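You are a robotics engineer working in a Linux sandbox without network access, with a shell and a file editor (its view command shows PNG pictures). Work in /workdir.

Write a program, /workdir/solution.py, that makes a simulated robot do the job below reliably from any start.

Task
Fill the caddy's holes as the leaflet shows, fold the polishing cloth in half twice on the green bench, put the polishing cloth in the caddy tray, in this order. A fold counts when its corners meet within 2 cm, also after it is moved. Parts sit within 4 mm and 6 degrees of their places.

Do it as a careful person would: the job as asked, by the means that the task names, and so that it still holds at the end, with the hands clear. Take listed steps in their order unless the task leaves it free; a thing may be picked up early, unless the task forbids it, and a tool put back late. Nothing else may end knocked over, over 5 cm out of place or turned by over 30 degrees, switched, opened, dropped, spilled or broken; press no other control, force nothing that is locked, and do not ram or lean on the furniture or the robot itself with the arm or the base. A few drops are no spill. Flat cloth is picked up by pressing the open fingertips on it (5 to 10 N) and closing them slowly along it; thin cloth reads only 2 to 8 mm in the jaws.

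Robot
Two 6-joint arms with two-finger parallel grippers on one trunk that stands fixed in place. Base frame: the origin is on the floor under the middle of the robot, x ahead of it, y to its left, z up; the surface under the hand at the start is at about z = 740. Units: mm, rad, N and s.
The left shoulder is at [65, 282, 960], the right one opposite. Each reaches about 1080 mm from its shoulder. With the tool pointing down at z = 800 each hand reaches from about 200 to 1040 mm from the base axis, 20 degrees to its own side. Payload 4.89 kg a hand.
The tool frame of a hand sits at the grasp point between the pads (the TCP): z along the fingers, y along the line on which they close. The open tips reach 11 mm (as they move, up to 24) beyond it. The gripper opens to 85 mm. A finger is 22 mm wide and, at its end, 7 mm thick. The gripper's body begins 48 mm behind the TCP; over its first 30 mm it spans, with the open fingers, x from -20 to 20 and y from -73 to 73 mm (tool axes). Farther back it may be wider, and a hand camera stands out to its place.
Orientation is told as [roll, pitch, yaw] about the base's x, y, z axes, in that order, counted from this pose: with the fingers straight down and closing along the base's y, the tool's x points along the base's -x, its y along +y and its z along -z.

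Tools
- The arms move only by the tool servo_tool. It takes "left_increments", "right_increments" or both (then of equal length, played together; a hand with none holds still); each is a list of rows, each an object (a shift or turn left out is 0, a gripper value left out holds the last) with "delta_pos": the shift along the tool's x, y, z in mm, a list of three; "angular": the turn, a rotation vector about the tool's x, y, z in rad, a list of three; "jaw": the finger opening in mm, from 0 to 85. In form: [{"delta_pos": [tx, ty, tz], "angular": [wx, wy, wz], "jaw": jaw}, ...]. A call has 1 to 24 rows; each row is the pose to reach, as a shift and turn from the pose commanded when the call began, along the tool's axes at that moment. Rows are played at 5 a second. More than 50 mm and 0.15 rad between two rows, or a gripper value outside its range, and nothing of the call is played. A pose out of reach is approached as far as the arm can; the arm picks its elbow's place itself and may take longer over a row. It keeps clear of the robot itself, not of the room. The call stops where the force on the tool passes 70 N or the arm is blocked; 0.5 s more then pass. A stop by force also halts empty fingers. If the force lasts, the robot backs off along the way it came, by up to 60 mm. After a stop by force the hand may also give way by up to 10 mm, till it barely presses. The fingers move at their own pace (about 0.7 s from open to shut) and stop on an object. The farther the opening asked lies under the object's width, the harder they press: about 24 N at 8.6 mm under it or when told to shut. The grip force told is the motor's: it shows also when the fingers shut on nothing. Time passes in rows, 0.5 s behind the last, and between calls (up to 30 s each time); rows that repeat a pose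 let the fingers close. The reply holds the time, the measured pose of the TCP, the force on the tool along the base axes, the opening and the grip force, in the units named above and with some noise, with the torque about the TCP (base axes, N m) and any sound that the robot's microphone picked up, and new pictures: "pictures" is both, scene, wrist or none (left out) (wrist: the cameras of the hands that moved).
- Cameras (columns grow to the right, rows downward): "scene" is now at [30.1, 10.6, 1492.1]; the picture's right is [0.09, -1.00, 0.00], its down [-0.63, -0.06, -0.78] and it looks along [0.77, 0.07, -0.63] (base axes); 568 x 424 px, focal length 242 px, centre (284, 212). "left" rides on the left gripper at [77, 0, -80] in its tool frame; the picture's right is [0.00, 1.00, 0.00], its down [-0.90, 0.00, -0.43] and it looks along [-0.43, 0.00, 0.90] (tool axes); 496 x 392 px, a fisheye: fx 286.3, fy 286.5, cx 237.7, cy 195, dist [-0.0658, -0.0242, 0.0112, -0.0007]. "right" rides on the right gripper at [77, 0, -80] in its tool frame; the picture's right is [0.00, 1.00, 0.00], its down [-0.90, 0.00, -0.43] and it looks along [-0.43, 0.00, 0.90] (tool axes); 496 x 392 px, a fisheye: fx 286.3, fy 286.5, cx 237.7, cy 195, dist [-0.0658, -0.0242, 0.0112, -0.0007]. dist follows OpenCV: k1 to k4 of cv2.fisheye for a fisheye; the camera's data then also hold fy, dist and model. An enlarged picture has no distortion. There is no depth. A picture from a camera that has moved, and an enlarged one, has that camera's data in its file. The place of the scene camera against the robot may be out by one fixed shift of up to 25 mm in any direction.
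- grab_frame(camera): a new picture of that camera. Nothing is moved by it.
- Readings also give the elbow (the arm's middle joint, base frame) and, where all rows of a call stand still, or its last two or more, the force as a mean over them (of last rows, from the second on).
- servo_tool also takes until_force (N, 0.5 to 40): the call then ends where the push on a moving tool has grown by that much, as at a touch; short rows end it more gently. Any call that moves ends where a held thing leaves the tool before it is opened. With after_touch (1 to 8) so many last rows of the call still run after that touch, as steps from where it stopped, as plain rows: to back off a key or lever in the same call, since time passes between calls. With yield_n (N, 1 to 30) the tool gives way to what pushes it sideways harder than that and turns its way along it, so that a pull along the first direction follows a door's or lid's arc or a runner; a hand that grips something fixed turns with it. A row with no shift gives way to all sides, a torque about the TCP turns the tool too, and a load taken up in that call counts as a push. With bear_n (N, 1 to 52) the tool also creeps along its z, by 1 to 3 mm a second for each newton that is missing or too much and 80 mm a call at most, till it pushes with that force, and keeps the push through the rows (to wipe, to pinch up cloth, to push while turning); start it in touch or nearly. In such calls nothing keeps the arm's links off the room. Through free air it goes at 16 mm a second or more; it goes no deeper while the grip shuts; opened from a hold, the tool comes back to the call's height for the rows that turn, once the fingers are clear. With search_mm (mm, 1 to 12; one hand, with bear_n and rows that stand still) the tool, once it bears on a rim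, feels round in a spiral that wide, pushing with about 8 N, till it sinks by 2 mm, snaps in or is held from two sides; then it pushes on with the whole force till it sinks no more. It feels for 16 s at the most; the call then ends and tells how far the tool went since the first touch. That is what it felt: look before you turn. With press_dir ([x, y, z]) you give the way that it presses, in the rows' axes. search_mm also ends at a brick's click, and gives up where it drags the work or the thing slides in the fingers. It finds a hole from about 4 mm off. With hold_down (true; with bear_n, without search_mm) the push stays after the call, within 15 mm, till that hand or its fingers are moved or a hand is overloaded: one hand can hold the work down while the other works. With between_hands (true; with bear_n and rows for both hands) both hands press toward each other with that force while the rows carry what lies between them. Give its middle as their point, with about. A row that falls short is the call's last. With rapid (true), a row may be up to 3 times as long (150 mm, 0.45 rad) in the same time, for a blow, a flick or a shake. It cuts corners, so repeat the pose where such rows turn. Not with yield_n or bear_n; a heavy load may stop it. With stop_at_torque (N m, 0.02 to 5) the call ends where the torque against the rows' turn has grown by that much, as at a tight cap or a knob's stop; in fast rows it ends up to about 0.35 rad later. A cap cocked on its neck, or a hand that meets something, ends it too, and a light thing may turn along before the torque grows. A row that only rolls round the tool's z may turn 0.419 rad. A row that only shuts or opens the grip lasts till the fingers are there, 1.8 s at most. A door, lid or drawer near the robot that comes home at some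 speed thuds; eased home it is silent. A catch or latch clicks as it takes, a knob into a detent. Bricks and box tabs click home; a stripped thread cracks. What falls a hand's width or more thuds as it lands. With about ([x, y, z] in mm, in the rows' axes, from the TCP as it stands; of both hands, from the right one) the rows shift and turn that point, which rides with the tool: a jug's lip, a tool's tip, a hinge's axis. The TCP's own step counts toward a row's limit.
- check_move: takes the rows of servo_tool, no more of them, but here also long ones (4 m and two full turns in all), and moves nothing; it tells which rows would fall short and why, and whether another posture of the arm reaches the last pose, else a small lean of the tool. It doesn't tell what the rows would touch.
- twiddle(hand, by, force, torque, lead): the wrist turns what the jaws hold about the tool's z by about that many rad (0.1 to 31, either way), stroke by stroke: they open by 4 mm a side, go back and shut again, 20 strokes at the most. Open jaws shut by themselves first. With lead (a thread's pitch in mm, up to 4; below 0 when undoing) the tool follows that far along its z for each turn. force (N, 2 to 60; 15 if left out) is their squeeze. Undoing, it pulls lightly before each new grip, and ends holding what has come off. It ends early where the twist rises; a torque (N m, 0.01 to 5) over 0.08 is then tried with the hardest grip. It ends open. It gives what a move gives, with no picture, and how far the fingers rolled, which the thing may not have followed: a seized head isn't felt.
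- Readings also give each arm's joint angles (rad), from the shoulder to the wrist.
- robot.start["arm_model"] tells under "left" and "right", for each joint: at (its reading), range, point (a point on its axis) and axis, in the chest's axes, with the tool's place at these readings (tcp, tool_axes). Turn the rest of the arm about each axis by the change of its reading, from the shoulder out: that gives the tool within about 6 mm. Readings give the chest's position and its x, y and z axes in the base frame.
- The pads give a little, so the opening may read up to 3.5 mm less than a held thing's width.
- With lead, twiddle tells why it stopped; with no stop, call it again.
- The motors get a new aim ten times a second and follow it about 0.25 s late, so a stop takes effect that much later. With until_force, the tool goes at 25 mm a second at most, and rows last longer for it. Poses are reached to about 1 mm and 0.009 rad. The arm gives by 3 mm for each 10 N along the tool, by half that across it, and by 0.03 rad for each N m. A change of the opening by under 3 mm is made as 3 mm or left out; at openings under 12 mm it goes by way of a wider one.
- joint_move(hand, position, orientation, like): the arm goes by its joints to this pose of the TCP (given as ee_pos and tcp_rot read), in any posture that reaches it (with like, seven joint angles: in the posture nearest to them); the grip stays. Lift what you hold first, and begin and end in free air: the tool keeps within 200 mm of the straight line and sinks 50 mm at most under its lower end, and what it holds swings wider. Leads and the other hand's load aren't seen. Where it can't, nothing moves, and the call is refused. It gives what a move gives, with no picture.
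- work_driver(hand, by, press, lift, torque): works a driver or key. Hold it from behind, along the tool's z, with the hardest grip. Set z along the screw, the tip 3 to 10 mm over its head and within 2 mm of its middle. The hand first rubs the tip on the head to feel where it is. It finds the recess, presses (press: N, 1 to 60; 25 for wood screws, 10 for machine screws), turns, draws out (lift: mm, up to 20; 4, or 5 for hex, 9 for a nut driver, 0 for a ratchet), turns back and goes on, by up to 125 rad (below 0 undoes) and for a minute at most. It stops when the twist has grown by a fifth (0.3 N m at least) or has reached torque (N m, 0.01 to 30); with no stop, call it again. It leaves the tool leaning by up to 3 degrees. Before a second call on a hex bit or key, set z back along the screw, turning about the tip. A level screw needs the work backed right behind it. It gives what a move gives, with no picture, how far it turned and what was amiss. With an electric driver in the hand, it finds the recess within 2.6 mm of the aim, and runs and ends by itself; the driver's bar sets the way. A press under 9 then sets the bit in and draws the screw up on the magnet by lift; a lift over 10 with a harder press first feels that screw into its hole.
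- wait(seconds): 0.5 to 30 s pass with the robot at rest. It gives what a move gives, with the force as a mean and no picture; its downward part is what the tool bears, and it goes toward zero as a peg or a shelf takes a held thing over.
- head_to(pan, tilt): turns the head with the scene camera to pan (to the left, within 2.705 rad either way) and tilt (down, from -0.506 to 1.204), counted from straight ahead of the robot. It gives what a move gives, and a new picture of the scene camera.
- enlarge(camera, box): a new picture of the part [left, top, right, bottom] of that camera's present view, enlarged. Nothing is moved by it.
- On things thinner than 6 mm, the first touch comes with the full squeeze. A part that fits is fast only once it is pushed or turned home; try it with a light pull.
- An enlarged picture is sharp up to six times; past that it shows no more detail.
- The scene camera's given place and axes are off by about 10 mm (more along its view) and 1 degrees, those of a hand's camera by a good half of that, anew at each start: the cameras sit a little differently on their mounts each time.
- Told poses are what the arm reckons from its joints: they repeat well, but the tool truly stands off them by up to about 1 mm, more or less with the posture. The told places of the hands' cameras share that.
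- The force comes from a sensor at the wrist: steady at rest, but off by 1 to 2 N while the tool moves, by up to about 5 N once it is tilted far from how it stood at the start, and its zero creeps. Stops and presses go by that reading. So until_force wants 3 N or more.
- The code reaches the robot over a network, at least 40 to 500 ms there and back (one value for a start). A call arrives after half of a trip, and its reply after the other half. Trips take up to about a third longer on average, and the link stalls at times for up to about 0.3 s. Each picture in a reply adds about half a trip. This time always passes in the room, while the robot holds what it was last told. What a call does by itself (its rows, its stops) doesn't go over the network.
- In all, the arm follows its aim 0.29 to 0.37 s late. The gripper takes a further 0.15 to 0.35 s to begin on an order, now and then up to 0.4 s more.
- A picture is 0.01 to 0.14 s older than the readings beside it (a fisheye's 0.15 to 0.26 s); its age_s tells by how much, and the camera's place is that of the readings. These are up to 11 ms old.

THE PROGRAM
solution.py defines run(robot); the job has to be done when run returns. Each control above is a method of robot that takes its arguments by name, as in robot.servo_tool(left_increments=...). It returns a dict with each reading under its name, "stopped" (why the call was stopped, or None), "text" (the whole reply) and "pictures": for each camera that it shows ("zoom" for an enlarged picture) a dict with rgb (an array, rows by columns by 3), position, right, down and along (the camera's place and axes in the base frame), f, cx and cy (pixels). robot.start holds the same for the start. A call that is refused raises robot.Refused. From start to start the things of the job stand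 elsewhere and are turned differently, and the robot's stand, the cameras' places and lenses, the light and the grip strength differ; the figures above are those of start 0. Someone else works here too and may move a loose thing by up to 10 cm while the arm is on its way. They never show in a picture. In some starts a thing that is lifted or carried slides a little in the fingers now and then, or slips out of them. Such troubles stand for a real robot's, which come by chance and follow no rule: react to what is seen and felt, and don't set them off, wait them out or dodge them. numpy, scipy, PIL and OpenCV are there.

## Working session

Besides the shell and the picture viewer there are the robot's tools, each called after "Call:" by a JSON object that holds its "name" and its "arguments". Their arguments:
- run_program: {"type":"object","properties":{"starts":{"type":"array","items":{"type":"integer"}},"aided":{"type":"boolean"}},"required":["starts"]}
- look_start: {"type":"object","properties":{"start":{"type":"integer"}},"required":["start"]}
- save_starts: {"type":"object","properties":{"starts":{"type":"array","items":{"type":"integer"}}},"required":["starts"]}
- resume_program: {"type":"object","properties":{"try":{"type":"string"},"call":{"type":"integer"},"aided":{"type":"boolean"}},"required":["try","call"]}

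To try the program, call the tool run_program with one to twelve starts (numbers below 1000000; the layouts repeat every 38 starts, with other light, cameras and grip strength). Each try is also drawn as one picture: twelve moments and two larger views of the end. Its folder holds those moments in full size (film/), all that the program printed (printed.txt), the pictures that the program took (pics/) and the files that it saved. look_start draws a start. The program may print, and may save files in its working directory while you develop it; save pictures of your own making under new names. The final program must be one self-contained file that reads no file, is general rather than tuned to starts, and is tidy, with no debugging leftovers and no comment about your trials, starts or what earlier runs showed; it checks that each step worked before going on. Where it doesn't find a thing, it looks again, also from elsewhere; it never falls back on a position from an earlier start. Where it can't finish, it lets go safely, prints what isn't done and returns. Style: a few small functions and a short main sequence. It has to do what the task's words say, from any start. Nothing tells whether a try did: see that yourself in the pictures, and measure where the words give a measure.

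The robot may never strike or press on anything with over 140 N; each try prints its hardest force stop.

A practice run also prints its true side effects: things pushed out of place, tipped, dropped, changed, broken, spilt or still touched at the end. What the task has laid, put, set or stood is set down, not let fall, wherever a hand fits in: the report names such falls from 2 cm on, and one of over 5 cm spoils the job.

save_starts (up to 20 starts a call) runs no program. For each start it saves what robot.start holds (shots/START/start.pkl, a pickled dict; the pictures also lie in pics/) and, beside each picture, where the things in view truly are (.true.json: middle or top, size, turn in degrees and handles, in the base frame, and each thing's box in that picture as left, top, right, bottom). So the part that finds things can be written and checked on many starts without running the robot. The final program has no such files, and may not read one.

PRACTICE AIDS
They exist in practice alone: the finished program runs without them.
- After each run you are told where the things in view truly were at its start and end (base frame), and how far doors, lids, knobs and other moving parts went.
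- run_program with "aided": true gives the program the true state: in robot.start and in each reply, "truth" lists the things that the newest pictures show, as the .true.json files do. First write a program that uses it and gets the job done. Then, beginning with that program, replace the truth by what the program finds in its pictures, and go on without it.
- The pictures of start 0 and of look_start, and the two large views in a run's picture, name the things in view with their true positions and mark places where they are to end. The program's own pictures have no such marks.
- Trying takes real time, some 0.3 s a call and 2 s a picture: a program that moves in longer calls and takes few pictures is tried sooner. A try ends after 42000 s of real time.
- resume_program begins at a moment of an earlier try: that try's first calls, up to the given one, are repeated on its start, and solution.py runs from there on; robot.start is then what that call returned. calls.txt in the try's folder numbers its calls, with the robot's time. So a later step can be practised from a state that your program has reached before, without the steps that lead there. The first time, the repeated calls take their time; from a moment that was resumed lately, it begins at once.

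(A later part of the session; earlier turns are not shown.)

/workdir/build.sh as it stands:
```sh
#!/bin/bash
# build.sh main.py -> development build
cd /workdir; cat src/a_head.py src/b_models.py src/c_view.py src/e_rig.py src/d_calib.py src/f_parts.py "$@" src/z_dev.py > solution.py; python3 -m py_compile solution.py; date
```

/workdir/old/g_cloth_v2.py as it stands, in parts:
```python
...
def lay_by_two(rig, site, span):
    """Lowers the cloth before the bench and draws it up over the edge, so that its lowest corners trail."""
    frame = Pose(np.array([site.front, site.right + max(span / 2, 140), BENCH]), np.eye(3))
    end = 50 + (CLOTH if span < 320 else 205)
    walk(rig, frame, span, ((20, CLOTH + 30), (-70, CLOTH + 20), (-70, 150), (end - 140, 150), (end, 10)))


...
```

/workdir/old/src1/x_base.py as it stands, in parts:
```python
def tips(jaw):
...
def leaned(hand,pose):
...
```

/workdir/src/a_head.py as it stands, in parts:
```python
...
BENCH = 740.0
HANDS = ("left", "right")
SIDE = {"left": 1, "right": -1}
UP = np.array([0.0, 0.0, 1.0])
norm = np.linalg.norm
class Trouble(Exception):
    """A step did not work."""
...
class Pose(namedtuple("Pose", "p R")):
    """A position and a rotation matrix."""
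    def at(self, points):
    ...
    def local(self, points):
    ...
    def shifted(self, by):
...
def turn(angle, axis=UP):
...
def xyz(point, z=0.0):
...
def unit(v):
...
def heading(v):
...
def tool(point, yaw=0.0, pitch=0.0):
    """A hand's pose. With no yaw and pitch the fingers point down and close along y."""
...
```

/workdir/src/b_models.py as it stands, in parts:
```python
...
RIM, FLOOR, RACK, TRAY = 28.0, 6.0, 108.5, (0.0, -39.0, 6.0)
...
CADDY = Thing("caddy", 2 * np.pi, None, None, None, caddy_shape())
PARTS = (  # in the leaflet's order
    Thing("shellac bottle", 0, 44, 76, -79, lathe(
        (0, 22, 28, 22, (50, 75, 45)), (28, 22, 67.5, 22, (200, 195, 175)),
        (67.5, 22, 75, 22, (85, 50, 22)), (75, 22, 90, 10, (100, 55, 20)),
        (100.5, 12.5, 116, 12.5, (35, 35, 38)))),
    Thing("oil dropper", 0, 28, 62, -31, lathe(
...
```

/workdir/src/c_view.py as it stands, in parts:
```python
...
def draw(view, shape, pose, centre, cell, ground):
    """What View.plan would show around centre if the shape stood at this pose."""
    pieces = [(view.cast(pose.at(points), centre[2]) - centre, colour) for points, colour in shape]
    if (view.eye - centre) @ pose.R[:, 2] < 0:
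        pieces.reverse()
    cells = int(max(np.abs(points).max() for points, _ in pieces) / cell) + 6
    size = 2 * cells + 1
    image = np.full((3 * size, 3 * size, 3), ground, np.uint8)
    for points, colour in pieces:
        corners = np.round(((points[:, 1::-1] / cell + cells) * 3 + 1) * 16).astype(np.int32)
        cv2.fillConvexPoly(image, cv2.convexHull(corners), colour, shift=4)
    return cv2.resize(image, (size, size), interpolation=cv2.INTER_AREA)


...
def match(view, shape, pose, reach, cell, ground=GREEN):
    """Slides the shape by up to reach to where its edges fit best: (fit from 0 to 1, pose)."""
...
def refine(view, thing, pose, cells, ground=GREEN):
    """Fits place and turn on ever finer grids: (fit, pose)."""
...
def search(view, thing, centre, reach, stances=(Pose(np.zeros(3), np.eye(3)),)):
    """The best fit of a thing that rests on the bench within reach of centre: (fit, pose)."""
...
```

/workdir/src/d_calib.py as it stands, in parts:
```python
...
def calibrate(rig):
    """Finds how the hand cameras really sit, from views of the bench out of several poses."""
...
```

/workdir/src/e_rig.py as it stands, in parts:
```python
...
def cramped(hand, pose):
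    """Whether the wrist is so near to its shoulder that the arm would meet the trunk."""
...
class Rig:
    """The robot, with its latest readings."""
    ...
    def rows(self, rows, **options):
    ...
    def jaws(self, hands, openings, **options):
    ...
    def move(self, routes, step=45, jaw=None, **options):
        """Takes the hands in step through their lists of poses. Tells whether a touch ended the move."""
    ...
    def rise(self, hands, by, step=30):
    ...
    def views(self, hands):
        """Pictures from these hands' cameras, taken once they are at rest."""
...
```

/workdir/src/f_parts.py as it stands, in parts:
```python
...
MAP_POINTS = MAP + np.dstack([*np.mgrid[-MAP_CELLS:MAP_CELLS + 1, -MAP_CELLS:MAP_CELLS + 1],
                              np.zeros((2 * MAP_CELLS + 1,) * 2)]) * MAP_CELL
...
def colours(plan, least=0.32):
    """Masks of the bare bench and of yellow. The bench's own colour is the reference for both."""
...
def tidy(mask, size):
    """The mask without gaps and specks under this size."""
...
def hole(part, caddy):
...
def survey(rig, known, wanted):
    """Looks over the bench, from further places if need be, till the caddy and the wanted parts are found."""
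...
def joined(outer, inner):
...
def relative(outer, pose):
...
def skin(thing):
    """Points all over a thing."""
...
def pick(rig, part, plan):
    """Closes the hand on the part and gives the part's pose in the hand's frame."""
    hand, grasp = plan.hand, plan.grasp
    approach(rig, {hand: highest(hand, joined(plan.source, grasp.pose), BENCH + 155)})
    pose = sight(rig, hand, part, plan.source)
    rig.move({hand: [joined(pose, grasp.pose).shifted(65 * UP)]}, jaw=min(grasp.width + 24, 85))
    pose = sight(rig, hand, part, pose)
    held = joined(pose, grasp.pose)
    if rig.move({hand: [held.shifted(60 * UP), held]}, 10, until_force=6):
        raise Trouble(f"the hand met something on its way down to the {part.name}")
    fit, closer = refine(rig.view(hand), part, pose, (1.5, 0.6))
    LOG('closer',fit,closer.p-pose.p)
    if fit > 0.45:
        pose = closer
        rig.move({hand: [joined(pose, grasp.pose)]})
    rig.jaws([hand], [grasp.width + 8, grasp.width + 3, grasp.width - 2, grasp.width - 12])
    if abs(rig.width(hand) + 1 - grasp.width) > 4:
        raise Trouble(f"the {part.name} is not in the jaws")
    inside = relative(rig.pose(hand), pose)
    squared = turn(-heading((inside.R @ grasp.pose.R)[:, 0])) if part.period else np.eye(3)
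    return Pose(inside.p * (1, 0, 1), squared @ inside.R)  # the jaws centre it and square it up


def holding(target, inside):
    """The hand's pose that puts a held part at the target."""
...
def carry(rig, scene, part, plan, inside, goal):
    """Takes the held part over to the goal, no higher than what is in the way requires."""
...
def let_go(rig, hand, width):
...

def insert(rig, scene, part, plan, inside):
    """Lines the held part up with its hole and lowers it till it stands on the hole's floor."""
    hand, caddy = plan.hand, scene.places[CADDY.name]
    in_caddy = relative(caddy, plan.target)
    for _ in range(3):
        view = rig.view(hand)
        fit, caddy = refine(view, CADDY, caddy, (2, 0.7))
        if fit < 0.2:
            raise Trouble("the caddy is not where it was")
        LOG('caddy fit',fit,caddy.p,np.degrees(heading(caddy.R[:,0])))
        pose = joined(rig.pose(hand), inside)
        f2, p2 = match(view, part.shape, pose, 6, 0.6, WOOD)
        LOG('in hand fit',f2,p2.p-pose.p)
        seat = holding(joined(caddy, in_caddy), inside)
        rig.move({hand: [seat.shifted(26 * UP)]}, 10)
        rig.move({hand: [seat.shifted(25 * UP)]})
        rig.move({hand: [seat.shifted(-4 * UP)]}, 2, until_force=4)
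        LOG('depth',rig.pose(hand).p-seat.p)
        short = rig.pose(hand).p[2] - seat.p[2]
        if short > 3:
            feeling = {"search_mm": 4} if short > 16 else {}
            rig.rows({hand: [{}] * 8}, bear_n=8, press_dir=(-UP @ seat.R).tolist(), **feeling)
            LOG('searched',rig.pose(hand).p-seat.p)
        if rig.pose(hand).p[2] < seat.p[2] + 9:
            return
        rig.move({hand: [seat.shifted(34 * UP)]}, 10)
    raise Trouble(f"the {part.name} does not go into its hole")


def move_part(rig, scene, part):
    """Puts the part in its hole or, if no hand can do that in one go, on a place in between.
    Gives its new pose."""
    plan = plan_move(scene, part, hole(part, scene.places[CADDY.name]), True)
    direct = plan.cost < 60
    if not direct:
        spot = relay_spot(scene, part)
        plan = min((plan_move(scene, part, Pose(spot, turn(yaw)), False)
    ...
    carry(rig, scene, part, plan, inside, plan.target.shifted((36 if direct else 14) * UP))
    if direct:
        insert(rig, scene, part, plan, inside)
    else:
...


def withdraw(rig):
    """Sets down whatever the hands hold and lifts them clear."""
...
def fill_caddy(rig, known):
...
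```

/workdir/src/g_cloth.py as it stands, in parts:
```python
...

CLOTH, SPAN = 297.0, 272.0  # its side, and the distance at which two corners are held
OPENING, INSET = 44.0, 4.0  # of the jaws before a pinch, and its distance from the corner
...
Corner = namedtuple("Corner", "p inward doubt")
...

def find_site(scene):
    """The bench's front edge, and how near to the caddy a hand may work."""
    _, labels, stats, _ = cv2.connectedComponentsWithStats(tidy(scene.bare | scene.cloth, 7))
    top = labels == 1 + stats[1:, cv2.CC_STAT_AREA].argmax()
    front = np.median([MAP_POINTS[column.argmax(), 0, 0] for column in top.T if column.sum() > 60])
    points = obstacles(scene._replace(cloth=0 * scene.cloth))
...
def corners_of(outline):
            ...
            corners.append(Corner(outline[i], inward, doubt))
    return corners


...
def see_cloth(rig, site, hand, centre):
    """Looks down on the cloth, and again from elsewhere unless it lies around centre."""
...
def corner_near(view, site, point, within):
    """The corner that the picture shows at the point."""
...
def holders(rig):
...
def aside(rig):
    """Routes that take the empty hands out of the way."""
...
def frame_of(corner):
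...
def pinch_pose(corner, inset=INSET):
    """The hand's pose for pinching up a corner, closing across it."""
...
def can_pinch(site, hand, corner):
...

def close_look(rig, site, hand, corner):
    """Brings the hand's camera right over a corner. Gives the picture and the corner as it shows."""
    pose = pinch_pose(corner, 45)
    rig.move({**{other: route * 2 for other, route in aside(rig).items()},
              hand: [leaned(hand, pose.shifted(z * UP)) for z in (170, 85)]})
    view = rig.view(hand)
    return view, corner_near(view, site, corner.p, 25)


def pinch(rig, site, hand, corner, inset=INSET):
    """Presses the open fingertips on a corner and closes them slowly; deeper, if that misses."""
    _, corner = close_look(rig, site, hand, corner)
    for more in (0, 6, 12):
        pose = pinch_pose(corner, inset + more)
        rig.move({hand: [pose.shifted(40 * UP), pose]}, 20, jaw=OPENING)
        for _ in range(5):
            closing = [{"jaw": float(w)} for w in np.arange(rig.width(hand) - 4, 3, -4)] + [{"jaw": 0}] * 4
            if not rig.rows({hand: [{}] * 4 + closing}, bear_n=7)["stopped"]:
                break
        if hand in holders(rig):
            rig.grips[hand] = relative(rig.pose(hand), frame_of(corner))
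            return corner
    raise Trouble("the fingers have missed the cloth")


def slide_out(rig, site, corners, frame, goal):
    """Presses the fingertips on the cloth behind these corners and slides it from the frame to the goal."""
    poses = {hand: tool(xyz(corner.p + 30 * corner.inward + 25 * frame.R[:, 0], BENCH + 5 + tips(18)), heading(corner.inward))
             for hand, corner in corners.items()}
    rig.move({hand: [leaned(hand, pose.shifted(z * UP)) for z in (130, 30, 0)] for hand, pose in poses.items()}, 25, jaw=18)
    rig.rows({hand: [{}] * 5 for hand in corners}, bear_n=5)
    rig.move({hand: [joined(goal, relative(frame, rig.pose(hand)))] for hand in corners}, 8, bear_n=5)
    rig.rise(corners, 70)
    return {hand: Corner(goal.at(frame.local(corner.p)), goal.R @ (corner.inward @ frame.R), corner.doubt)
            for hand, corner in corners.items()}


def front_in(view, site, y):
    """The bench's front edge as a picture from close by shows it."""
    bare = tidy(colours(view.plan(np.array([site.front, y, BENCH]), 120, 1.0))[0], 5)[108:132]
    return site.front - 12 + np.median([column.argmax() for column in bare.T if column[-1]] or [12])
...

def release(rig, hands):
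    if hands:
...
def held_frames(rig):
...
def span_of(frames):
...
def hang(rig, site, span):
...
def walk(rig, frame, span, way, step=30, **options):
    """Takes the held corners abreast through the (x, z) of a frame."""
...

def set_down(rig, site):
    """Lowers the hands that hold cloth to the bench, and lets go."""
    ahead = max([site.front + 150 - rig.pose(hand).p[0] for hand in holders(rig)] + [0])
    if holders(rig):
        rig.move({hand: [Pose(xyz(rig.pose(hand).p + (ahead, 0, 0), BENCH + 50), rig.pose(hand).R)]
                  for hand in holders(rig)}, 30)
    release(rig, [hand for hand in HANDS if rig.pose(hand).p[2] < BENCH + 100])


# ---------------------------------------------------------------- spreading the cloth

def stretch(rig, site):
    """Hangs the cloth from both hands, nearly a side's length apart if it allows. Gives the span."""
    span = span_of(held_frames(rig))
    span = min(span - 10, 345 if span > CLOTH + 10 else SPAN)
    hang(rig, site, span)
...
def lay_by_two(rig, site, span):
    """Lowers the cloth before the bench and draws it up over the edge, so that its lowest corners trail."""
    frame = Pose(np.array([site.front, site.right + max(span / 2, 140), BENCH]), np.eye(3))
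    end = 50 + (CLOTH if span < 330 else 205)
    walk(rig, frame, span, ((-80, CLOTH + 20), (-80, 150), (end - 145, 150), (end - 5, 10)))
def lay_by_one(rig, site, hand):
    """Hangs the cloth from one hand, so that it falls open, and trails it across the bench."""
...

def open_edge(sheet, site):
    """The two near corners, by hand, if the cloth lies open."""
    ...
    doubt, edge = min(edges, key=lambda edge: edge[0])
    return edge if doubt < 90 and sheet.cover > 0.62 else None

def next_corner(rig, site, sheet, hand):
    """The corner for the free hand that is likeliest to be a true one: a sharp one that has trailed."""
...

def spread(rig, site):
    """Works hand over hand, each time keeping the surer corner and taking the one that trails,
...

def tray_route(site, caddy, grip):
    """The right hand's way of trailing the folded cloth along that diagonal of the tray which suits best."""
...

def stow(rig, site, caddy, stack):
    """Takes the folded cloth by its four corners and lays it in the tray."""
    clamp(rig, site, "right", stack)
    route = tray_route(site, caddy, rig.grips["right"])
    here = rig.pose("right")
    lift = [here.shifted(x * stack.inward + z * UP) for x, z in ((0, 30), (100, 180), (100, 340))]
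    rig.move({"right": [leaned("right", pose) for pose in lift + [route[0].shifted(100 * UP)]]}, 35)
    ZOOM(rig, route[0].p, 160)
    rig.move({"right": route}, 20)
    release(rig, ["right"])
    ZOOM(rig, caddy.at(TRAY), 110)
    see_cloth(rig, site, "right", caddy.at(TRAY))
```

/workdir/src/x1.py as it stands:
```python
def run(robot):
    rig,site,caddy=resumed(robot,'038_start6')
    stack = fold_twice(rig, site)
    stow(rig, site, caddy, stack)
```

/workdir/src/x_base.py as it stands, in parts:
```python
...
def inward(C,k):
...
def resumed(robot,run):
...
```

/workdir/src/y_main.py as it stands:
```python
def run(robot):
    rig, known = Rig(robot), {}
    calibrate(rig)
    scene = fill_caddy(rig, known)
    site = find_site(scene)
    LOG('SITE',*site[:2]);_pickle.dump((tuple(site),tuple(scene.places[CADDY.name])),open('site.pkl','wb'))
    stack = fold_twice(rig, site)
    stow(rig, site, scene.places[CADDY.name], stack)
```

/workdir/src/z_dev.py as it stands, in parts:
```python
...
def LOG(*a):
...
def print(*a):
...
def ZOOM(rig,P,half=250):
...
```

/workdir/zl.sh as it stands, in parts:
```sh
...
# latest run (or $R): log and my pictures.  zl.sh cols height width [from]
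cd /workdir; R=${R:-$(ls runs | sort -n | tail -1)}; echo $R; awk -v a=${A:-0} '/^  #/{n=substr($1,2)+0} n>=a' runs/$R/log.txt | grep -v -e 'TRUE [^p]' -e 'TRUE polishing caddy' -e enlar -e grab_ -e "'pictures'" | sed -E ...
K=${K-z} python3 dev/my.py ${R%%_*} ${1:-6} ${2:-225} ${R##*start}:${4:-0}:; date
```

```bash
cd /workdir && cp src/g_cloth.py old/g_cloth_v5.py && cp src/f_parts.py old/f_parts_v1.py && python3 - <<'E'
s=open('src/g_cloth.py').read()
def sub(a,b,new):
    global s
    i=s.index(a); j=s.index(b,i) if b else len(s)
    s=s[:i]+new+s[j:]
sub("CLOTH, SPAN =","YAWS =",'''CLOTH, SPAN = 297.0, 261.0  # its side, and how far apart two of its corners are held
OPENING, INSET = 44.0, 4.0  # of the jaws before a pinch, and its distance from the corner
OVERHANG = 24.0  # of a stack of corners that is to be taken by its faces
''')
sub("def close_look","def release",'''def close_look(rig, site, hand, corner):
    """Brings the hand's camera right over a corner, and gives the corner as it shows from there."""
    pose = pinch_pose(corner, 45)
    rig.move({**{other: route * 2 for other, route in aside(rig).items()},
              hand: [leaned(hand, pose.shifted(z * UP)) for z in (170, 85)]})
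    return corner_near(rig.view(hand), site, corner.p, 25)


def pinch(rig, hand, corner, inset=INSET):
    """Presses the open fingertips on a corner and closes them slowly; deeper, if that misses."""
    for more in (0, 7, 14):
        pose = pinch_pose(corner, inset + more)
        rig.move({hand: [leaned(hand, pose.shifted(30 * UP))]}, 20, jaw=OPENING)
        rig.move({hand: [pose]}, 5, until_force=6)
        for _ in range(5):
            closing = [{"jaw": float(w)} for w in np.arange(rig.width(hand) - 4, 3, -4)] + [{"jaw": 0}] * 4
            if not rig.rows({hand: [{}] * 4 + closing}, bear_n=7)["stopped"]:
                break
        if hand in holders(rig):  # the closing fingers have pushed the tip a little ahead
            rig.grips[hand] = relative(rig.pose(hand), frame_of(corner).shifted(8 * corner.inward))
            return
    raise Trouble("the fingers have missed the cloth")


def slide_out(rig, site, corners):
    """Presses the fingertips on the cloth behind these corners and slides it till the nearest one
    juts out over the bench's edge. Gives that one."""
    nearest = min(corners.values(), key=lambda corner: corner.p[0])
    shift = (site.front - OVERHANG - nearest.p[0], 0, 0)
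    poses = {hand: pinch_pose(corner, 50) for hand, corner in corners.items()}
    rig.move({hand: [leaned(hand, pose.shifted(z * UP)) for z in (60, 8)] for hand, pose in poses.items()}, 20, jaw=18)
    rig.rows({hand: [{}] * 6 for hand in corners}, bear_n=5)
    rig.move({hand: [rig.pose(hand).shifted(shift)] for hand in corners}, 6, bear_n=5)
    rig.move({hand: [leaned(hand, rig.pose(hand).shifted(100 * UP))] for hand in corners}, 25)
    return nearest._replace(p=nearest.p + shift)


def front_in(view, site, y):
    """The bench's front edge as a picture from close by shows it."""
    bare = tidy(colours(view.plan(np.array([site.front, y, BENCH]), 120, 1.0))[0], 5)[108:132]
    return site.front - 12 + np.median([column.argmax() for column in bare.T if column[-1]] or [12])


def scoop(hand, corner, front):
    """The openings and poses in which the lower finger runs along the bench's face, in under a corner."""
    brink = xyz(corner.p + (front - 2.5 - corner.p[0]) / corner.inward[0] * corner.inward, BENCH)
    beside = 65 * SIDE[hand]
    for tilt in np.arange(0.9, 0.55, -0.05):
        R = turn(-tilt, (0, 1, 0)) @ tool(UP, -SIDE[hand] * np.pi / 2).R
        way = [(jaw, Pose(brink + shift + R @ (0, -SIDE[hand] * jaw / 2, -tips(jaw)), R))
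               for jaw, *shift in ((40, -10, beside, 70), (40, -10, beside, -7), (40, 0, beside, -7),
                                   (40, 0, 0, -7), (15, 0, 0, -3), (0, 0, 0, 3))]
        if not cramped(hand, way[0][1]):
            break
    return way


def clamp(rig, site, hand, corner):
    """Takes a stack of corners that juts out over the bench's edge by its faces."""
    for _ in range(3):
        corner = close_look(rig, site, hand, corner)
        front = front_in(rig.view(hand), site, corner.p[1])
        LOG('FRONT',front,site.front)
        if abs(front - OVERHANG - corner.p[0]) > 9:
            corner = slide_out(rig, site._replace(front=front), {hand: corner})
            continue
        for k, (jaw, pose) in enumerate(scoop(hand, corner, front)):
            rig.move({hand: [pose]}, 8 if k > 1 else 25, jaw=jaw)
        rig.jaws([hand], [0, 0])
        if hand in holders(rig):
            rig.grips[hand] = relative(rig.pose(hand), frame_of(corner))
            return
        release(rig, [hand])
    raise Trouble("the fingers have missed the folded cloth")


''')
sub("def set_down","# ---------------------------------------------------------------- spreading","")
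sub("def open_edge","def open_edge",'''def set_down(rig, site):
    """Lays the cloth on the bench if it is held, and lifts the hands clear."""
    release(rig, [hand for hand in HANDS if hand not in holders(rig)])
    if len(holders(rig)) == 2:
        span = span_of(held_frames(rig))
        hang(rig, site, span)
        lay_by_two(rig, site, span)
    elif holders(rig):
        lay_by_one(rig, site, *holders(rig))
    release(rig, holders(rig))


''')
sub("def spread(","def tray_route",'''def any_edge(sheet, site, hand):
    """Some place of the outline that the hand can pinch, for want of a corner."""
    middle = sheet.outline.mean(0)
    for point in sheet.outline[::20]:
        if can_pinch(site, hand, place := Corner(point, unit(middle - point), 200)):
            return place
    raise Trouble("the cloth is out of reach")


def spread(rig, site, centre):
    """Works hand over hand, each time keeping the surer corner and taking the one that trails,
    till the cloth lies open. Ends holding it up by one edge, and gives the span."""
    hand, doubts = "left" if centre[1] > -60 else "right", {}
    for _ in range(10):
        sheet = see_cloth(rig, site, hand, centre)
        wanted = edge = open_edge(sheet, site)
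        if edge:
            release(rig, holders(rig))
        else:
            wanted = next_corner(rig, site, sheet, hand)
        for hand, corner in wanted.items():
            corner = close_look(rig, site, hand, corner)
            pinch(rig, hand, corner)
            doubts[hand] = corner.doubt
        if not holders(rig):
            pinch(rig, hand, any_edge(sheet, site, hand), 15)
            doubts[hand] = np.inf
        LOG('DOUBTS',doubts,holders(rig))
        if len(holders(rig)) == 2:
            span = stretch(rig, site)
            if edge and span > SPAN - 8:
                return span
            lay_by_two(rig, site, span)
            keeper, loser = sorted(HANDS, key=doubts.get)
            doubts[keeper] += 20
            release(rig, [loser])
        else:
            lay_by_one(rig, site, *holders(rig))
        hand, centre = "right" if "left" in holders(rig) else "left", (site.front + 180, site.right + 190)
    raise Trouble("the cloth does not come to lie open")


# ---------------------------------------------------------------- folding the cloth

def free_end(rig, site, frame, span, within):
    """The two corners of the laid end, by hand, and the frame that lies between them."""
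    free = {hand: corner_near(view, site, frame.at((0, SIDE[hand] * (span / 2 + 10), 0)), within)
            for hand, view in zip(HANDS, rig.views(HANDS))}
    LOG('FREE',*[frame.local(c.p) for c in free.values()],span)
    edge = free["left"].p - free["right"].p
    if not 0 < norm(edge) - span < 45 or max(corner.doubt for corner in free.values()) > 45:
        raise Trouble("the cloth's free end does not lie flat")
    return free, Pose(xyz(free["right"].p + edge / 2, BENCH), turn(heading(edge) - np.pi / 2))


def lay_half(rig, site, span, angle, y):
    """Draws the hanging cloth onto the bench along the heading angle till half of it lies there.
    Gives the frame of its free end."""
    slant = abs(np.sin(angle)) * span / 2
    for margin in (20, 60):
        aim = Pose(np.array([site.front + margin + slant, y, BENCH]), turn(angle))
        back = -(50 + margin + 2 * slant) / np.cos(angle)
        walk(rig, aim, span, ((back, CLOTH + 25), (back, CLOTH - 60), (53, CLOTH - 60),
                              (143, 143), (111, 141), (63, 95)), 25)
        ZOOM(rig, aim.at((60, 0, 20)), 150)
        free, frame = free_end(rig, site, aim, span, 60)
        if min(corner.p[0] for corner in free.values()) > site.front - 5:
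            return frame
    raise Trouble("the cloth's free end hangs off the bench")


def fold(rig, site, span, angle, y):
    """Lays the hanging cloth half down and brings the held corners back onto the free ones. Gives these."""
    frame = lay_half(rig, site, span, angle, y)
    walk(rig, frame, span + 5, [(32, 40)], 15)
    free, frame = free_end(rig, site, frame, span, 25)
    walk(rig, frame, span + 13, [(12, 22), (-4, 9)], 15)
    release(rig, HANDS)
    ZOOM(rig, frame.at((60, 0, 0)), 130)
    return free


def check_folded(sheet, share):
    """Makes sure that the cloth lies as an oblong of this share of its area."""
    width, length = sorted(np.divide(cv2.minAreaRect(sheet.outline[:, :2].astype(np.float32))[1], CLOTH))
    LOG('OBLONG',width,length,sheet.cover,sheet.cover/(width*length))
    if abs(width - 0.49) > 0.08 or abs(length - 2 * share) > 0.09 or sheet.cover < 0.82 * width * length:
        raise Trouble("the cloth does not lie neatly folded")


def fold_twice(rig, site, centre):
    """Gives the stack of all four corners, which is left jutting out over the bench's edge."""
    ends = fold(rig, site, spread(rig, site, centre), -np.pi / 6, site.right + 205)
    stack, edge = slide_out(rig, site, ends), ends["left"].p - ends["right"].p
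    crease = stack.p + np.cross(edge, UP) / 2
    check_folded(see_cloth(rig, site, "left", (stack.p + crease + edge) / 2), 1 / 2)
    clamp(rig, site, "left", stack)
    pinch(rig, "right", close_look(rig, site, "right", Corner(crease, np.cross(UP, stack.inward), 0)), 10)
    span = span_of(held_frames(rig)) - 8
    hang(rig, site, span)
    ends = fold(rig, site, span, np.pi / 6, site.right + 75)
    rig.move(aside(rig))
    stack = slide_out(rig, site, {"left": ends["left"]})
    check_folded(see_cloth(rig, site, "left", stack.p + 100 * stack.inward), 1 / 4)
    return stack


''')
sub("def stow(",None,'''def stow(rig, site, caddy, stack):
    """Takes the folded cloth by its four corners and lays it in the tray."""
    clamp(rig, site, "right", stack)
    route = tray_route(site, caddy, rig.grips["right"])
    here = rig.pose("right")
    lift = [here.shifted(x * stack.inward + z * UP) for x, z in ((0, 30), (100, 180), (100, 340))]
    rig.move({"right": [leaned("right", pose) for pose in lift + [route[0].shifted(100 * UP)]]}, 35)
    ZOOM(rig, route[0].p, 160)
    rig.move({"right": route}, 20)
    release(rig, ["right"])
    ZOOM(rig, caddy.at(TRAY), 110)


def check_stowed(rig, site, caddy):
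    sheet = see_cloth(rig, site, "right", caddy.at(TRAY))
    LOG('STOWED',np.abs(caddy.local(sheet.outline) - TRAY)[:, :2].max())
    if np.abs(caddy.local(sheet.outline) - TRAY)[:, :2].max() > 108:
        raise Trouble("the cloth does not lie within the tray")
    check_folded(sheet, 1 / 4)


def pack_cloth(rig, known):
    for _ in range(6):
        scene = survey(rig, known, ())
        site = find_site(scene)
        LOG('SITE',*site[:2]);_pickle.dump((tuple(site),tuple(scene.places[CADDY.name])),open('site.pkl','wb'))
        try:
            stack = fold_twice(rig, site, MAP_POINTS[largest(scene.cloth)].mean(0))
            stow(rig, site, survey(rig, known, ()).places[CADDY.name], stack)
            return check_stowed(rig, site, survey(rig, known, ()).places[CADDY.name])
        except Trouble as trouble:
            print(f"Trying again: {trouble}")
            set_down(rig, site)
    raise Trouble("the cloth does not lie folded in the tray")


''')
s=s.replace('''    _, labels, stats, _ = cv2.connectedComponentsWithStats(tidy(scene.bare | scene.cloth, 7))
    top = labels == 1 + stats[1:, cv2.CC_STAT_AREA].argmax()
''','''    top = largest(tidy(scene.bare | scene.cloth, 7))
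''')
s=s.replace('''def find_site(scene):''','''def largest(mask):
    """The largest connected part of a mask."""
    count, labels, stats, _ = cv2.connectedComponentsWithStats(mask)
    if count < 2:
        raise Trouble("there is nothing to be seen")
    return labels == 1 + stats[1:, cv2.CC_STAT_AREA].argmax()


def find_site(scene):''')
s=s.replace("    return edge if doubt < 90 and sheet.cover > 0.62 else None","    return edge if doubt < 90 and sheet.cover > 0.62 else {}")
s=s.replace('''                return corner
            frames =''','''                return {hand: corner}
            frames =''').replace('''                return corner
    return None''','''                return {hand: corner}
    return {}''')
s=s.replace("345 if span > CLOTH + 10 else SPAN","335 if span > CLOTH else SPAN").replace("(CLOTH if span < 330 else 205)","(CLOTH if span < 320 else 205)").replace("end = 50 + (","end = 58 + (")
open('src/g_cloth.py','w').write(s)

s=open('src/f_parts.py').read()
sub("def insert(","def move_part",'''def lower(rig, hand, seat):
    """Lowers the held part gently towards its seat. Gives how far short of that it comes to rest."""
    rig.move({hand: [seat.shifted(z * UP) for z in (31, 30)]}, 10)
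    rig.move({hand: [seat.shifted(29 * UP)]})
    rig.move({hand: [seat.shifted(-4 * UP)]}, 2, until_force=4)
    LOG('depth',rig.pose(hand).p-seat.p)
    return rig.pose(hand).p[2] - seat.p[2]


def insert(rig, scene, plan, inside):
    """Lines the held part up with its hole and feels it in. Tells whether it stands on the hole's floor."""
    hand, caddy = plan.hand, scene.places[CADDY.name]
    in_caddy = relative(caddy, plan.target)
    for off in ((0, 0), (0, 0), (2.5, 0), (-2.5, 0), (0, 1.5), (0, -1.5), (5, 0), (-5, 0), None):
        fit, caddy = refine(rig.view(hand), CADDY, caddy, (2, 0.7))
        LOG('caddy fit',fit,caddy.p,np.degrees(heading(caddy.R[:,0])))
        if fit < 0.2:
            break
        seat = holding(joined(caddy, in_caddy), inside)
        seat = seat.shifted(xyz(seat.R[:, :2] @ (off or (0, 0))))
        short = lower(rig, hand, seat)
        on_rim = short > 19
        if short > 2 and (off is None or not on_rim):
            rig.rows({hand: [{}] * 8}, bear_n=8, press_dir=(-UP @ seat.R).tolist(), **({"search_mm": 4} if on_rim else {}))
            LOG('searched',rig.pose(hand).p-seat.p)
        if rig.pose(hand).p[2] < seat.p[2] + 8:  # it may have slid in the jaws
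            return True
        rig.rise([hand], seat.p[2] + 36 - rig.pose(hand).p[2], 10)
    return False


''')
sub("    if direct:\n        insert","def withdraw",'''    if direct and not insert(rig, scene, plan, inside):
        direct, plan = False, plan._replace(target=plan.source)
        carry(rig, scene, part, plan, inside, plan.target.shifted(14 * UP))
    if not direct:
        rig.move({plan.hand: [holding(plan.target.shifted(-10 * UP), inside)]}, 2, until_force=4)
    let_go(rig, plan.hand, plan.grasp.width)
    return plan.target


''')
s=s.replace('''    fit, closer = refine(rig.view(hand), part, pose, (1.5, 0.6))
    LOG('closer',fit,closer.p-pose.p)
    if fit > 0.45:
        pose = closer
        rig.move({hand: [joined(pose, grasp.pose)]})
''','''    view = rig.view(hand)
    if view.eye[2] > pose.at(skin(part))[:, 2].max() + 25:
        fit, closer = refine(view, part, pose, (1.5, 0.6))
        LOG('closer',fit,closer.p-pose.p)
        pose = closer if fit > 0.45 else pose
        rig.move({hand: [joined(pose, grasp.pose)]})
''')
open('src/f_parts.py','w').write(s)
s=open('src/c_view.py').read()
s=s.replace("cells = int(max(np.abs(points).max() for points, _ in pieces) / cell) + 6","cells = int(min(max(np.abs(points).max() for points, _ in pieces) / cell, 400)) + 6")
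open('src/c_view.py','w').write(s)
open('src/y_main.py','w').write('''def run(robot):
    rig, known = Rig(robot), {}
    try:
        calibrate(rig)
        fill_caddy(rig, known)
        pack_cloth(rig, known)
    except Trouble as trouble:
        print(f"Not done: {trouble}")
    rig.move(aside(rig))
''')
open('src/x_base.py','a').write('''def knowing(caddy):
    return {CADDY.name:caddy,**{p.name:hole(p,caddy) for p in PARTS}}
''')
open('src/x1.py','w').write('''def run(robot):
    rig,site,caddy=resumed(robot,'038_start6')
    release(rig,holders(rig))
    pack_cloth(rig,knowing(caddy))
''')
E
./build.sh src/g_cloth.py src/x_base.py src/x1.py
```

```text
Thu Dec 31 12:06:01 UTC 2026
```

Call:
{"name": "resume_program", "arguments": {"try": "038_start6", "call": 170, "aided": true}}

```text
start 6: the program ran to its end; ended at 1581 s after 503 calls; force stops 0; side effects: none; picture: runs/048_start6/film.png
truly, at the start (base frame, mm): polishing caddy middle [736.0, -304.0, 754.0], turned -68.0 degrees; shellac bottle middle [687.0, 294.0, 798.0], turned 48.0 degrees; oil dropper middle [812.0, -75.0, 791.0], turned 28.0 degrees; beeswax jar middle [905.0, 169.0, 767.0], turned -59.0 degrees; cork block middle [791.0, 4.0, 762.0], turned -143.0 degrees; polishing cloth middle [615.0, 138.0, 759.0], its own corners [[590.0, 236.0, 741.0], [662.0, 181.0, 744.0], [576.0, 34.0, 741.0], [648.0, 73.0, 758.0]], 20% lying open; green bench top [878.0, -120.0, 740.0], turned -90.0 degrees; caddy tray top [699.0, -318.0, 746.0], turned -68.0 degrees
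truly, at the end (base frame, mm): polishing caddy middle [739.0, -305.0, 754.0], turned -68.0 degrees; shellac bottle middle [811.0, -192.0, 804.0], turned 11.0 degrees; oil dropper middle [828.0, -235.0, 797.0], turned -85.0 degrees; beeswax jar middle [848.0, -286.0, 773.0], turned -112.0 degrees; cork block middle [871.0, -341.0, 768.0], turned 112.0 degrees; polishing cloth middle [643.0, 106.0, 743.0], its own corners [[660.0, 260.0, 752.0], [523.0, 36.0, 763.0], [500.0, 35.0, 745.0], [681.0, 266.0, 741.0]], 50% lying open; green bench top [878.0, -120.0, 740.0], turned -90.0 degrees; caddy tray top [703.0, -320.0, 746.0], turned -68.0 degrees
CRASH  tray")
<run_path>.Trouble: the cloth does not lie folded in the tray

real 2970
```

```bash
cd /workdir && K=z ./zl.sh 5 240 150 | cut -c1-150 | tail -n +28 | head -120
```

```text
   T [[543,-40,798],[549,-25,1064],[541,242,1074],[566,244,803]]
  #21 L24 [659 271 999] a-75 w1.2 R24 [526 40 999] a15 w0.9 
   T [[493,48,715],[532,42,976],[658,275,987],[626,304,741]]
  #22 L14 [728 231 857] a-75 w1.2 R14 [596 0.8 857] a15 w0.9 
   T [[533,20,744],[602,2,834],[728,234,845],[677,274,741]]
   T [[533,20,744],[602,2,834],[728,235,845],[677,274,741]]
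   T [[533,20,744],[602,2,834],[728,234,845],[677,274,741]]
CLOSE [681 267] (677,272) d0 off[ 2. 64.]
CLOSE [541.   24] (535,21) d2 off[ 3. 70.]
FREE [ -6.1 142   2. ] [  -3.6 -145    2. ] 261
  #25 L5 [698 250 801] a-74 w1.2 R5 [565 13 802] a15 w0.9 
   T [[533,20,744],[570,15,780],[698,253,789],[677,274,741]]
   T [[533,20,744],[570,15,779],[698,253,789],[677,274,741]]
CLOSE [675 269] (676,273) d0 off[ 2. 29.]
CLOSE [537.   24] (536,20) d2 off[ 3. 35.]
FREE [ -1.  143   2. ] [   0.9 -145.     2. ] 261
  #27 L4 [668 272 771] a-74 w1.2 R4 [531 26 771] a16 w0.9 
   T [[531,20,744],[537,28,748],[667,275,759],[677,275,741]]
  #28 L2 [668 272 771] a-74 w18 R2 [531 26 770] a16 w17 
   T [[531,20,744],[543,22,746],[671,276,753],[677,275,741]]
  #29 L8 [668 272 905] a-74 w18 R8 [532 27 906] a16 w17 
   T [[531,20,744],[546,19,744],[671,276,753],[677,275,741]]
  #31 L8 [689 223 773] a-75 w18 R8 [583 36 773] a18 w17 
   T [[531,20,745],[545,19,744],[671,276,753],[677,275,741]]
  #32 L6 [689 223 765] a-75 F[-0.6 0.7 5.2] w18 R6 [582 36 767] a18 F[0.0 -0.3 2.3] w18 {'bear_n': 5}
   T [[531,20,743],[549,17,742],[670,274,752],[677,275,741]]
  #33 L6 [655 224 765] a-75 F[1.4 -0.3 4.8] w18 R6 [550 36 766] a18 F[0.8 -0.5 4.2] w17 {'bear_n': 5}
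   T [[500,23,744],[521,14,742],[637,274,752],[643,275,741]]
  #34 L5 [656 223 863] a-75 w18 R5 [549 35 864] a18 w17 
   T [[501,22,733],[521,13,739],[636,275,750],[643,275,741]]
  #35 L14 [693 94 1168] [  0  12 -17] w18 R14 [540 -520 1118] a0 w17 
SHEET 0.49 (635,276) d3 (765,214) d9 (623,-53) d12 (509,26) d24
OBLONG 0.51 1.03 0.49 0.94
  #37 L9 [545 33 850] a18 w18 R9 [540 -519 1120] a0 w17 
CLOSE [502.   20] (503,21) d0 off[ 2. 20.]
FRONT 528 526
  #40 L20 [485 92 807] [ 52   0 -90] w40 
  #41 L4 [485 91 731] [ 52   0 -90] w40 
  #42 L2 [493 92 731] [ 52   0 -90] w40 
  #43 L9 [496 27 732] [ 52   0 -90] w40 
   T [[514,9,741],[527,6,749],[634,274,750],[641,275,741]]
  #44 L2 [501 26 745] [ 51   0 -90] w15 
   T [[516,8,745],[528,6,752],[634,274,750],[641,275,741]]
  #45 L2 [507 27 758] [ 52   0 -90] w0.0 
   T [[518,10,756],[533,6,758],[634,274,750],[641,275,741]]
  #46 L2 [507 27 758] [ 52   0 -90] w0.0 
  #47 L2 [507 27 758] [ 52   0 -90] w18 
   T [[524,12,765],[538,7,766],[634,274,750],[641,275,741]]
  #48 L8 [479 27 879] [ 52   0 -90] w18 
   T [[502,18,735],[524,7,741],[634,274,750],[641,275,741]]
  #49 L22 [546 32 850] a16 w18 R22 [540 -520 1120] a0 w17 
CLOSE [502  20] (504,17) d0 off[ 3. 22.]
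FRONT 528 526
  #52 L20 [485 87 808] [ 52   0 -90] w40 
  #53 L4 [485 88 730] [ 52   0 -90] w40 
  #54 L2 [493 86 732] [ 52   0 -90] w40 
  #55 L8 [496 24 732] [ 52   0 -90] w40 
   T [[519,6,742],[528,5,749],[634,274,750],[640,274,741]]
  #56 L2 [501 22 744] [ 52   0 -90] w15 
   T [[524,4,744],[529,5,750],[634,274,750],[640,274,741]]
  #57 L2 [507 22 758] [ 52   0 -90] w0.0 
   T [[526,5,752],[532,6,758],[634,274,750],[640,274,741]]
  #58 L2 [507 22 758] [ 52   0 -90] w0.0 
  #59 L2 [507 22 758] [ 52   0 -90] w18 
   T [[529,8,762],[537,6,765],[634,274,750],[640,274,741]]
  #60 L8 [479 23 879] [ 52   0 -90] w18 
   T [[504,17,733],[524,6,741],[634,274,750],[640,274,741]]
  #61 L22 [547 28 850] a16 w18 R22 [539 -520 1120] a0 w17 
CLOSE [504  16] (505,16) d1 off[ 2. 21.]
FRONT 528 526
  #64 L20 [485 86 808] [ 52   0 -90] w40 
  #65 L4 [484 86 731] [ 52   0 -90] w40 
  #66 L2 [494 86 732] [ 52   0 -90] w40 
  #67 L9 [496 22 730] [ 51   0 -90] w40 
   T [[517,5,744],[533,2,749],[633,273,750],[639,274,741]]
  #68 L3 [502 21 745] [ 51   0 -90] w15 
   T [[521,4,744],[530,3,751],[633,273,750],[639,274,741]]
  #69 L2 [507 22 758] [ 52   0 -90] w0.0 
   T [[521,6,755],[534,4,758],[633,273,750],[639,274,741]]
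  #70 L2 [507 22 758] [ 52   0 -90] w0.0 
  #71 L2 [507 22 758] [ 52   0 -90] w18 
   T [[526,9,764],[539,5,765],[633,273,750],[639,274,741]]
  #72 L8 [479 22 879] [ 52   0 -90] w18 
   T [[505,15,735],[525,4,741],[633,273,750],[639,274,741]]
PRINT Trying again: the fingers have missed the folded cloth
  #73 L2 [479 22 879] [ 52   0 -90] w18 R2 [539 -520 1120] a0 w17 
  #74 L8 [452 23 1001] [ 52   0 -90] w18 R8 [540 -519 1254] a0 w17 
  #75 L18 [719 220 1199] a0 w85 R18 [720 -221 1199] a0 w85 
SITE 526 -58
  #77 L8 [693 95 1169] [  0  12 -16] w85 R8 [541 -518 1119] a0 w85 
SHEET 0.5 (631,274) d4 (512,16) d18 (763,216) d15 (630,-54) d16
  #79 L10 [648 232 850] a-68 w85 R10 [539 -520 1119] a0 w85 
CLOSE [631 273] (639,272) d17 off[2. 6.]
  #81 L4 [639 268 795] a-74 w44 
  #82 L7 [639 267 765] a-75 F[0.4 0.1 0.6] w44 {'until_force': 6}
  #83 L18 [640 267 764] a-74 F[-1.6 0.6 8.6] w2.0 {'bear_n': 7}
   T [[505,26,736],[524,18,741],[640,269,741],[640,272,740]]
DOUBTS {'left': (16)} ['left']
  #84 R1 [539 -519 1120] a0 w85 
  #85 L24 [654 111 1042] a-90 w2.0 
   T [[685,167,776],[669,144,786],[654,113,1019],[655,116,1018]]
  #86 L12 [795 341 772] a-90 w2.0 
   T [[616,169,741],[623,137,741],[796,342,749],[797,346,748]]
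  #87 R14 [647 94 1166] [ 0 -6 31] w85 
   T [[616,169,741],[623,137,741],[796,342,749],[797,345,748]]
SHEET 0.4 (811,342) d6 (689,48) d15 (605,159) d30
  #89 R8 [649 155 850] a-4 w85 
CLOSE [605 159] (606,160) d15 off[13. 28.]
  #91 R4 [610 158 795] a-6 w44 
  #92 R7 [610 159 765] a-6 F[-0.1 0.3 1.0] w44 {'until_force': 6}
  #93 R18 [610 160 764] a-6 F[-0.4 -1.1 6.0] w1.5 {'bear_n': 7}
   T [[621,159,740],[630,144,742],[796,342,749],[797,345,748]]
DOUBTS {'left': (16),'right': (15)} ['left','right']
  #94 L16 [543 230 1088] a-45 w2.0 R16 [541 -18 1086] a45 w1.5 
   T [[549,-11,1063],[615,102,871],[542,232,1065],[540,226,1058]]
   T [[549,-11,1063],[625,100,875],[542,232,1065],[539,226,1058]]
  #96 L5 [542 238 1086] a-45 F[-0.5 -0.8 0.3] w2.0 R5 [543 -26 1087] a45 F[-0.8 0.4 -0.4] w1.5 {'until_force': 3}
   T [[551,-19,1063],[613,106,866],[542,240,1064],[539,234,1056]]
SPAN 260 False
  #97 L24 [814 213 832] a-45 w2.0 R24 [812 -50 832] a45 w1.5 
```

```bash
cd /workdir && sed -i 's/R @ (0, -SIDE\[hand\] \* jaw \/ 2, -tips(jaw))/R @ (0, SIDE[hand] * jaw \/ 2, -tips(jaw))/' src/g_cloth.py && cat > dev/story.py <<'E'
# story.py RUN [starts]: the cloth's story in few words
import sys,glob,re,ast,numpy as np
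def pairs(C):
    C=np.array(C,float);d=lambda i,j:np.linalg.norm(C[i]-C[j]);p=lambda i,j:np.linalg.norm((C[i]-C[j])[:2])
    m=max(d(i,j) for i in range(4) for j in range(i))
    if m<70: return f'<{m:.0f}/{max(p(i,j) for i in range(4) for j in range(i)):.0f}>'
    a=min([((0,1),(2,3)),((1,2),(0,3))],key=lambda q:d(*q[0])+d(*q[1]))
    a=sorted(a,key=lambda q:-C[q[0]][1])
    return '<'+' '.join(f'{i}{j}:{d(i,j):.0f}/{p(i,j):.0f}' for i,j in a)+'>'
for f in sorted(glob.glob(f'/workdir/runs/{sys.argv[1]}_start*/log.txt'),key=lambda f:int(f.split('start')[1].split('/')[0])):
    st=f.split('start')[1].split('/')[0]
    if sys.argv[2:] and st not in sys.argv[2:]: continue
    out=[];C=None;n=0;free=0;wait=0
    for l in open(f):
        if m:=re.match(r'  #(\d+) ',l): n=int(m[1])
        if 'TRUE polishing cloth' in l: C=ast.literal_eval(l[l.index('[['):l.index(']]')+2])
        if l.startswith('SITE'): out.append(f'\n   SITE#{n}({l.split()[1][:3]},{float(l.split()[2]):.0f})')
        if l.startswith('SHEET'): out.append('s'+l.split()[1][1:])
        if "'bear_n': 7" in l:
            h=re.search(r' ([LR])\d+ \[([^\]]*)\]',l);P=np.array(h[2].split(),float);w=float(re.search(r' w([\d.]+)',l)[1])
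            d=np.linalg.norm(np.array(C)[:,:2]-P[:2],axis=1) if C else np.array([99])
            out.append(h[1]+(str(d.argmin()) if d.min()<24 else '?')+('x' if w<0.7 else f'w{w:.0f}' if w>2.2 else ''))
        if l.startswith('SPAN'): out.append('sp'+l.split()[1][:3])
        if l.startswith('FREE'): free=1
        if "'bear_n': 5" in l and free: free=0;out.append(f'FOLD#{n}'+(pairs(C) if C else ''))
        if l.startswith('OBLONG'): out.append('ob('+','.join(x[1:] if x[0]=='0' else x for x in l.split()[1:])+')'+(pairs(C) if C else ''))
        if l.startswith('FRONT'): out.append('clamp')
        if l.startswith('TRAY'): out.append('TRAY'+re.sub(r'np.float64|[() ]','',l[4:].strip())[:18]+(pairs(C) if C else ''))
        if l.startswith('STOWED'): out.append(f'STOWED#{n}:'+l.split()[1][:3])
        if l.startswith(('PRINT','CRASH','REFUSED')): out.append(f'[#{n} '+l.strip().replace('PRINT ','').replace('Trying again: ','')[:70]+']')
        if 'out of reach,' in l: out.append(f'(reach#{n})')
        if 'thud' in l: out.append(f'(thud#{n})')
    print(st+':',*out)
E
python3 dev/story.py 048; K=z python3 dev/my.py 048 7 180 6
```

```text
6: 
   SITE#5(526,-59) s.81 L2 R1 FOLD#32<23:13/6 01:14/14> s.49 ob(.51,1.03,.49,.94)<23:11/7 01:23/22> clamp clamp clamp [#72 the fingers have missed the folded cloth] 
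   SITE#76(526,-59) s.5 L3 s.4 R0 sp260 s.49 s.49 L1 sp260 s.83 L2 R3w30 R3 FOLD#145<12:15/4 03:7/7> s.49 ob(.51,1.02,.49,.95)<12:16/4 03:10/5> clamp clamp clamp [#185 the fingers have missed the folded cloth] 
   SITE#189(526,-59) s.5 L2 s.34 R0 sp262 s.36 s.35 R? s.3 s.3 L? s.4 s.39 R3 s.49 s.49 L2 sp261 s.77 L1 R0 [#294 the cloth's free end does not lie flat] 
   SITE#302(526,-59) s.89 L2 R3 FOLD#328<12:18/17 03:9/9> s.48 ob(.5,1.03,.48,.92)<12:20/20 03:11/10> clamp clamp clamp [#363 the fingers have missed the folded cloth] 
   SITE#367(531,-59) s.48 L? s.31 R2 sp261 s.7 L0 R1 sp251 s.83 s.83 L3 R2 sp261 [#436 a corner of the cloth is not where it should be] 
   SITE#444(526,-59) s.87 L0 R1 sp260 FOLD#471<03:16/14 12:29/23> s.49 ob(.51,1.04,.49,.93)<03:24/21 12:33/11> clamp clamp clamp [#501 the fingers have missed the folded cloth] [#503 CRASH Traceback (most recent call last):]
```

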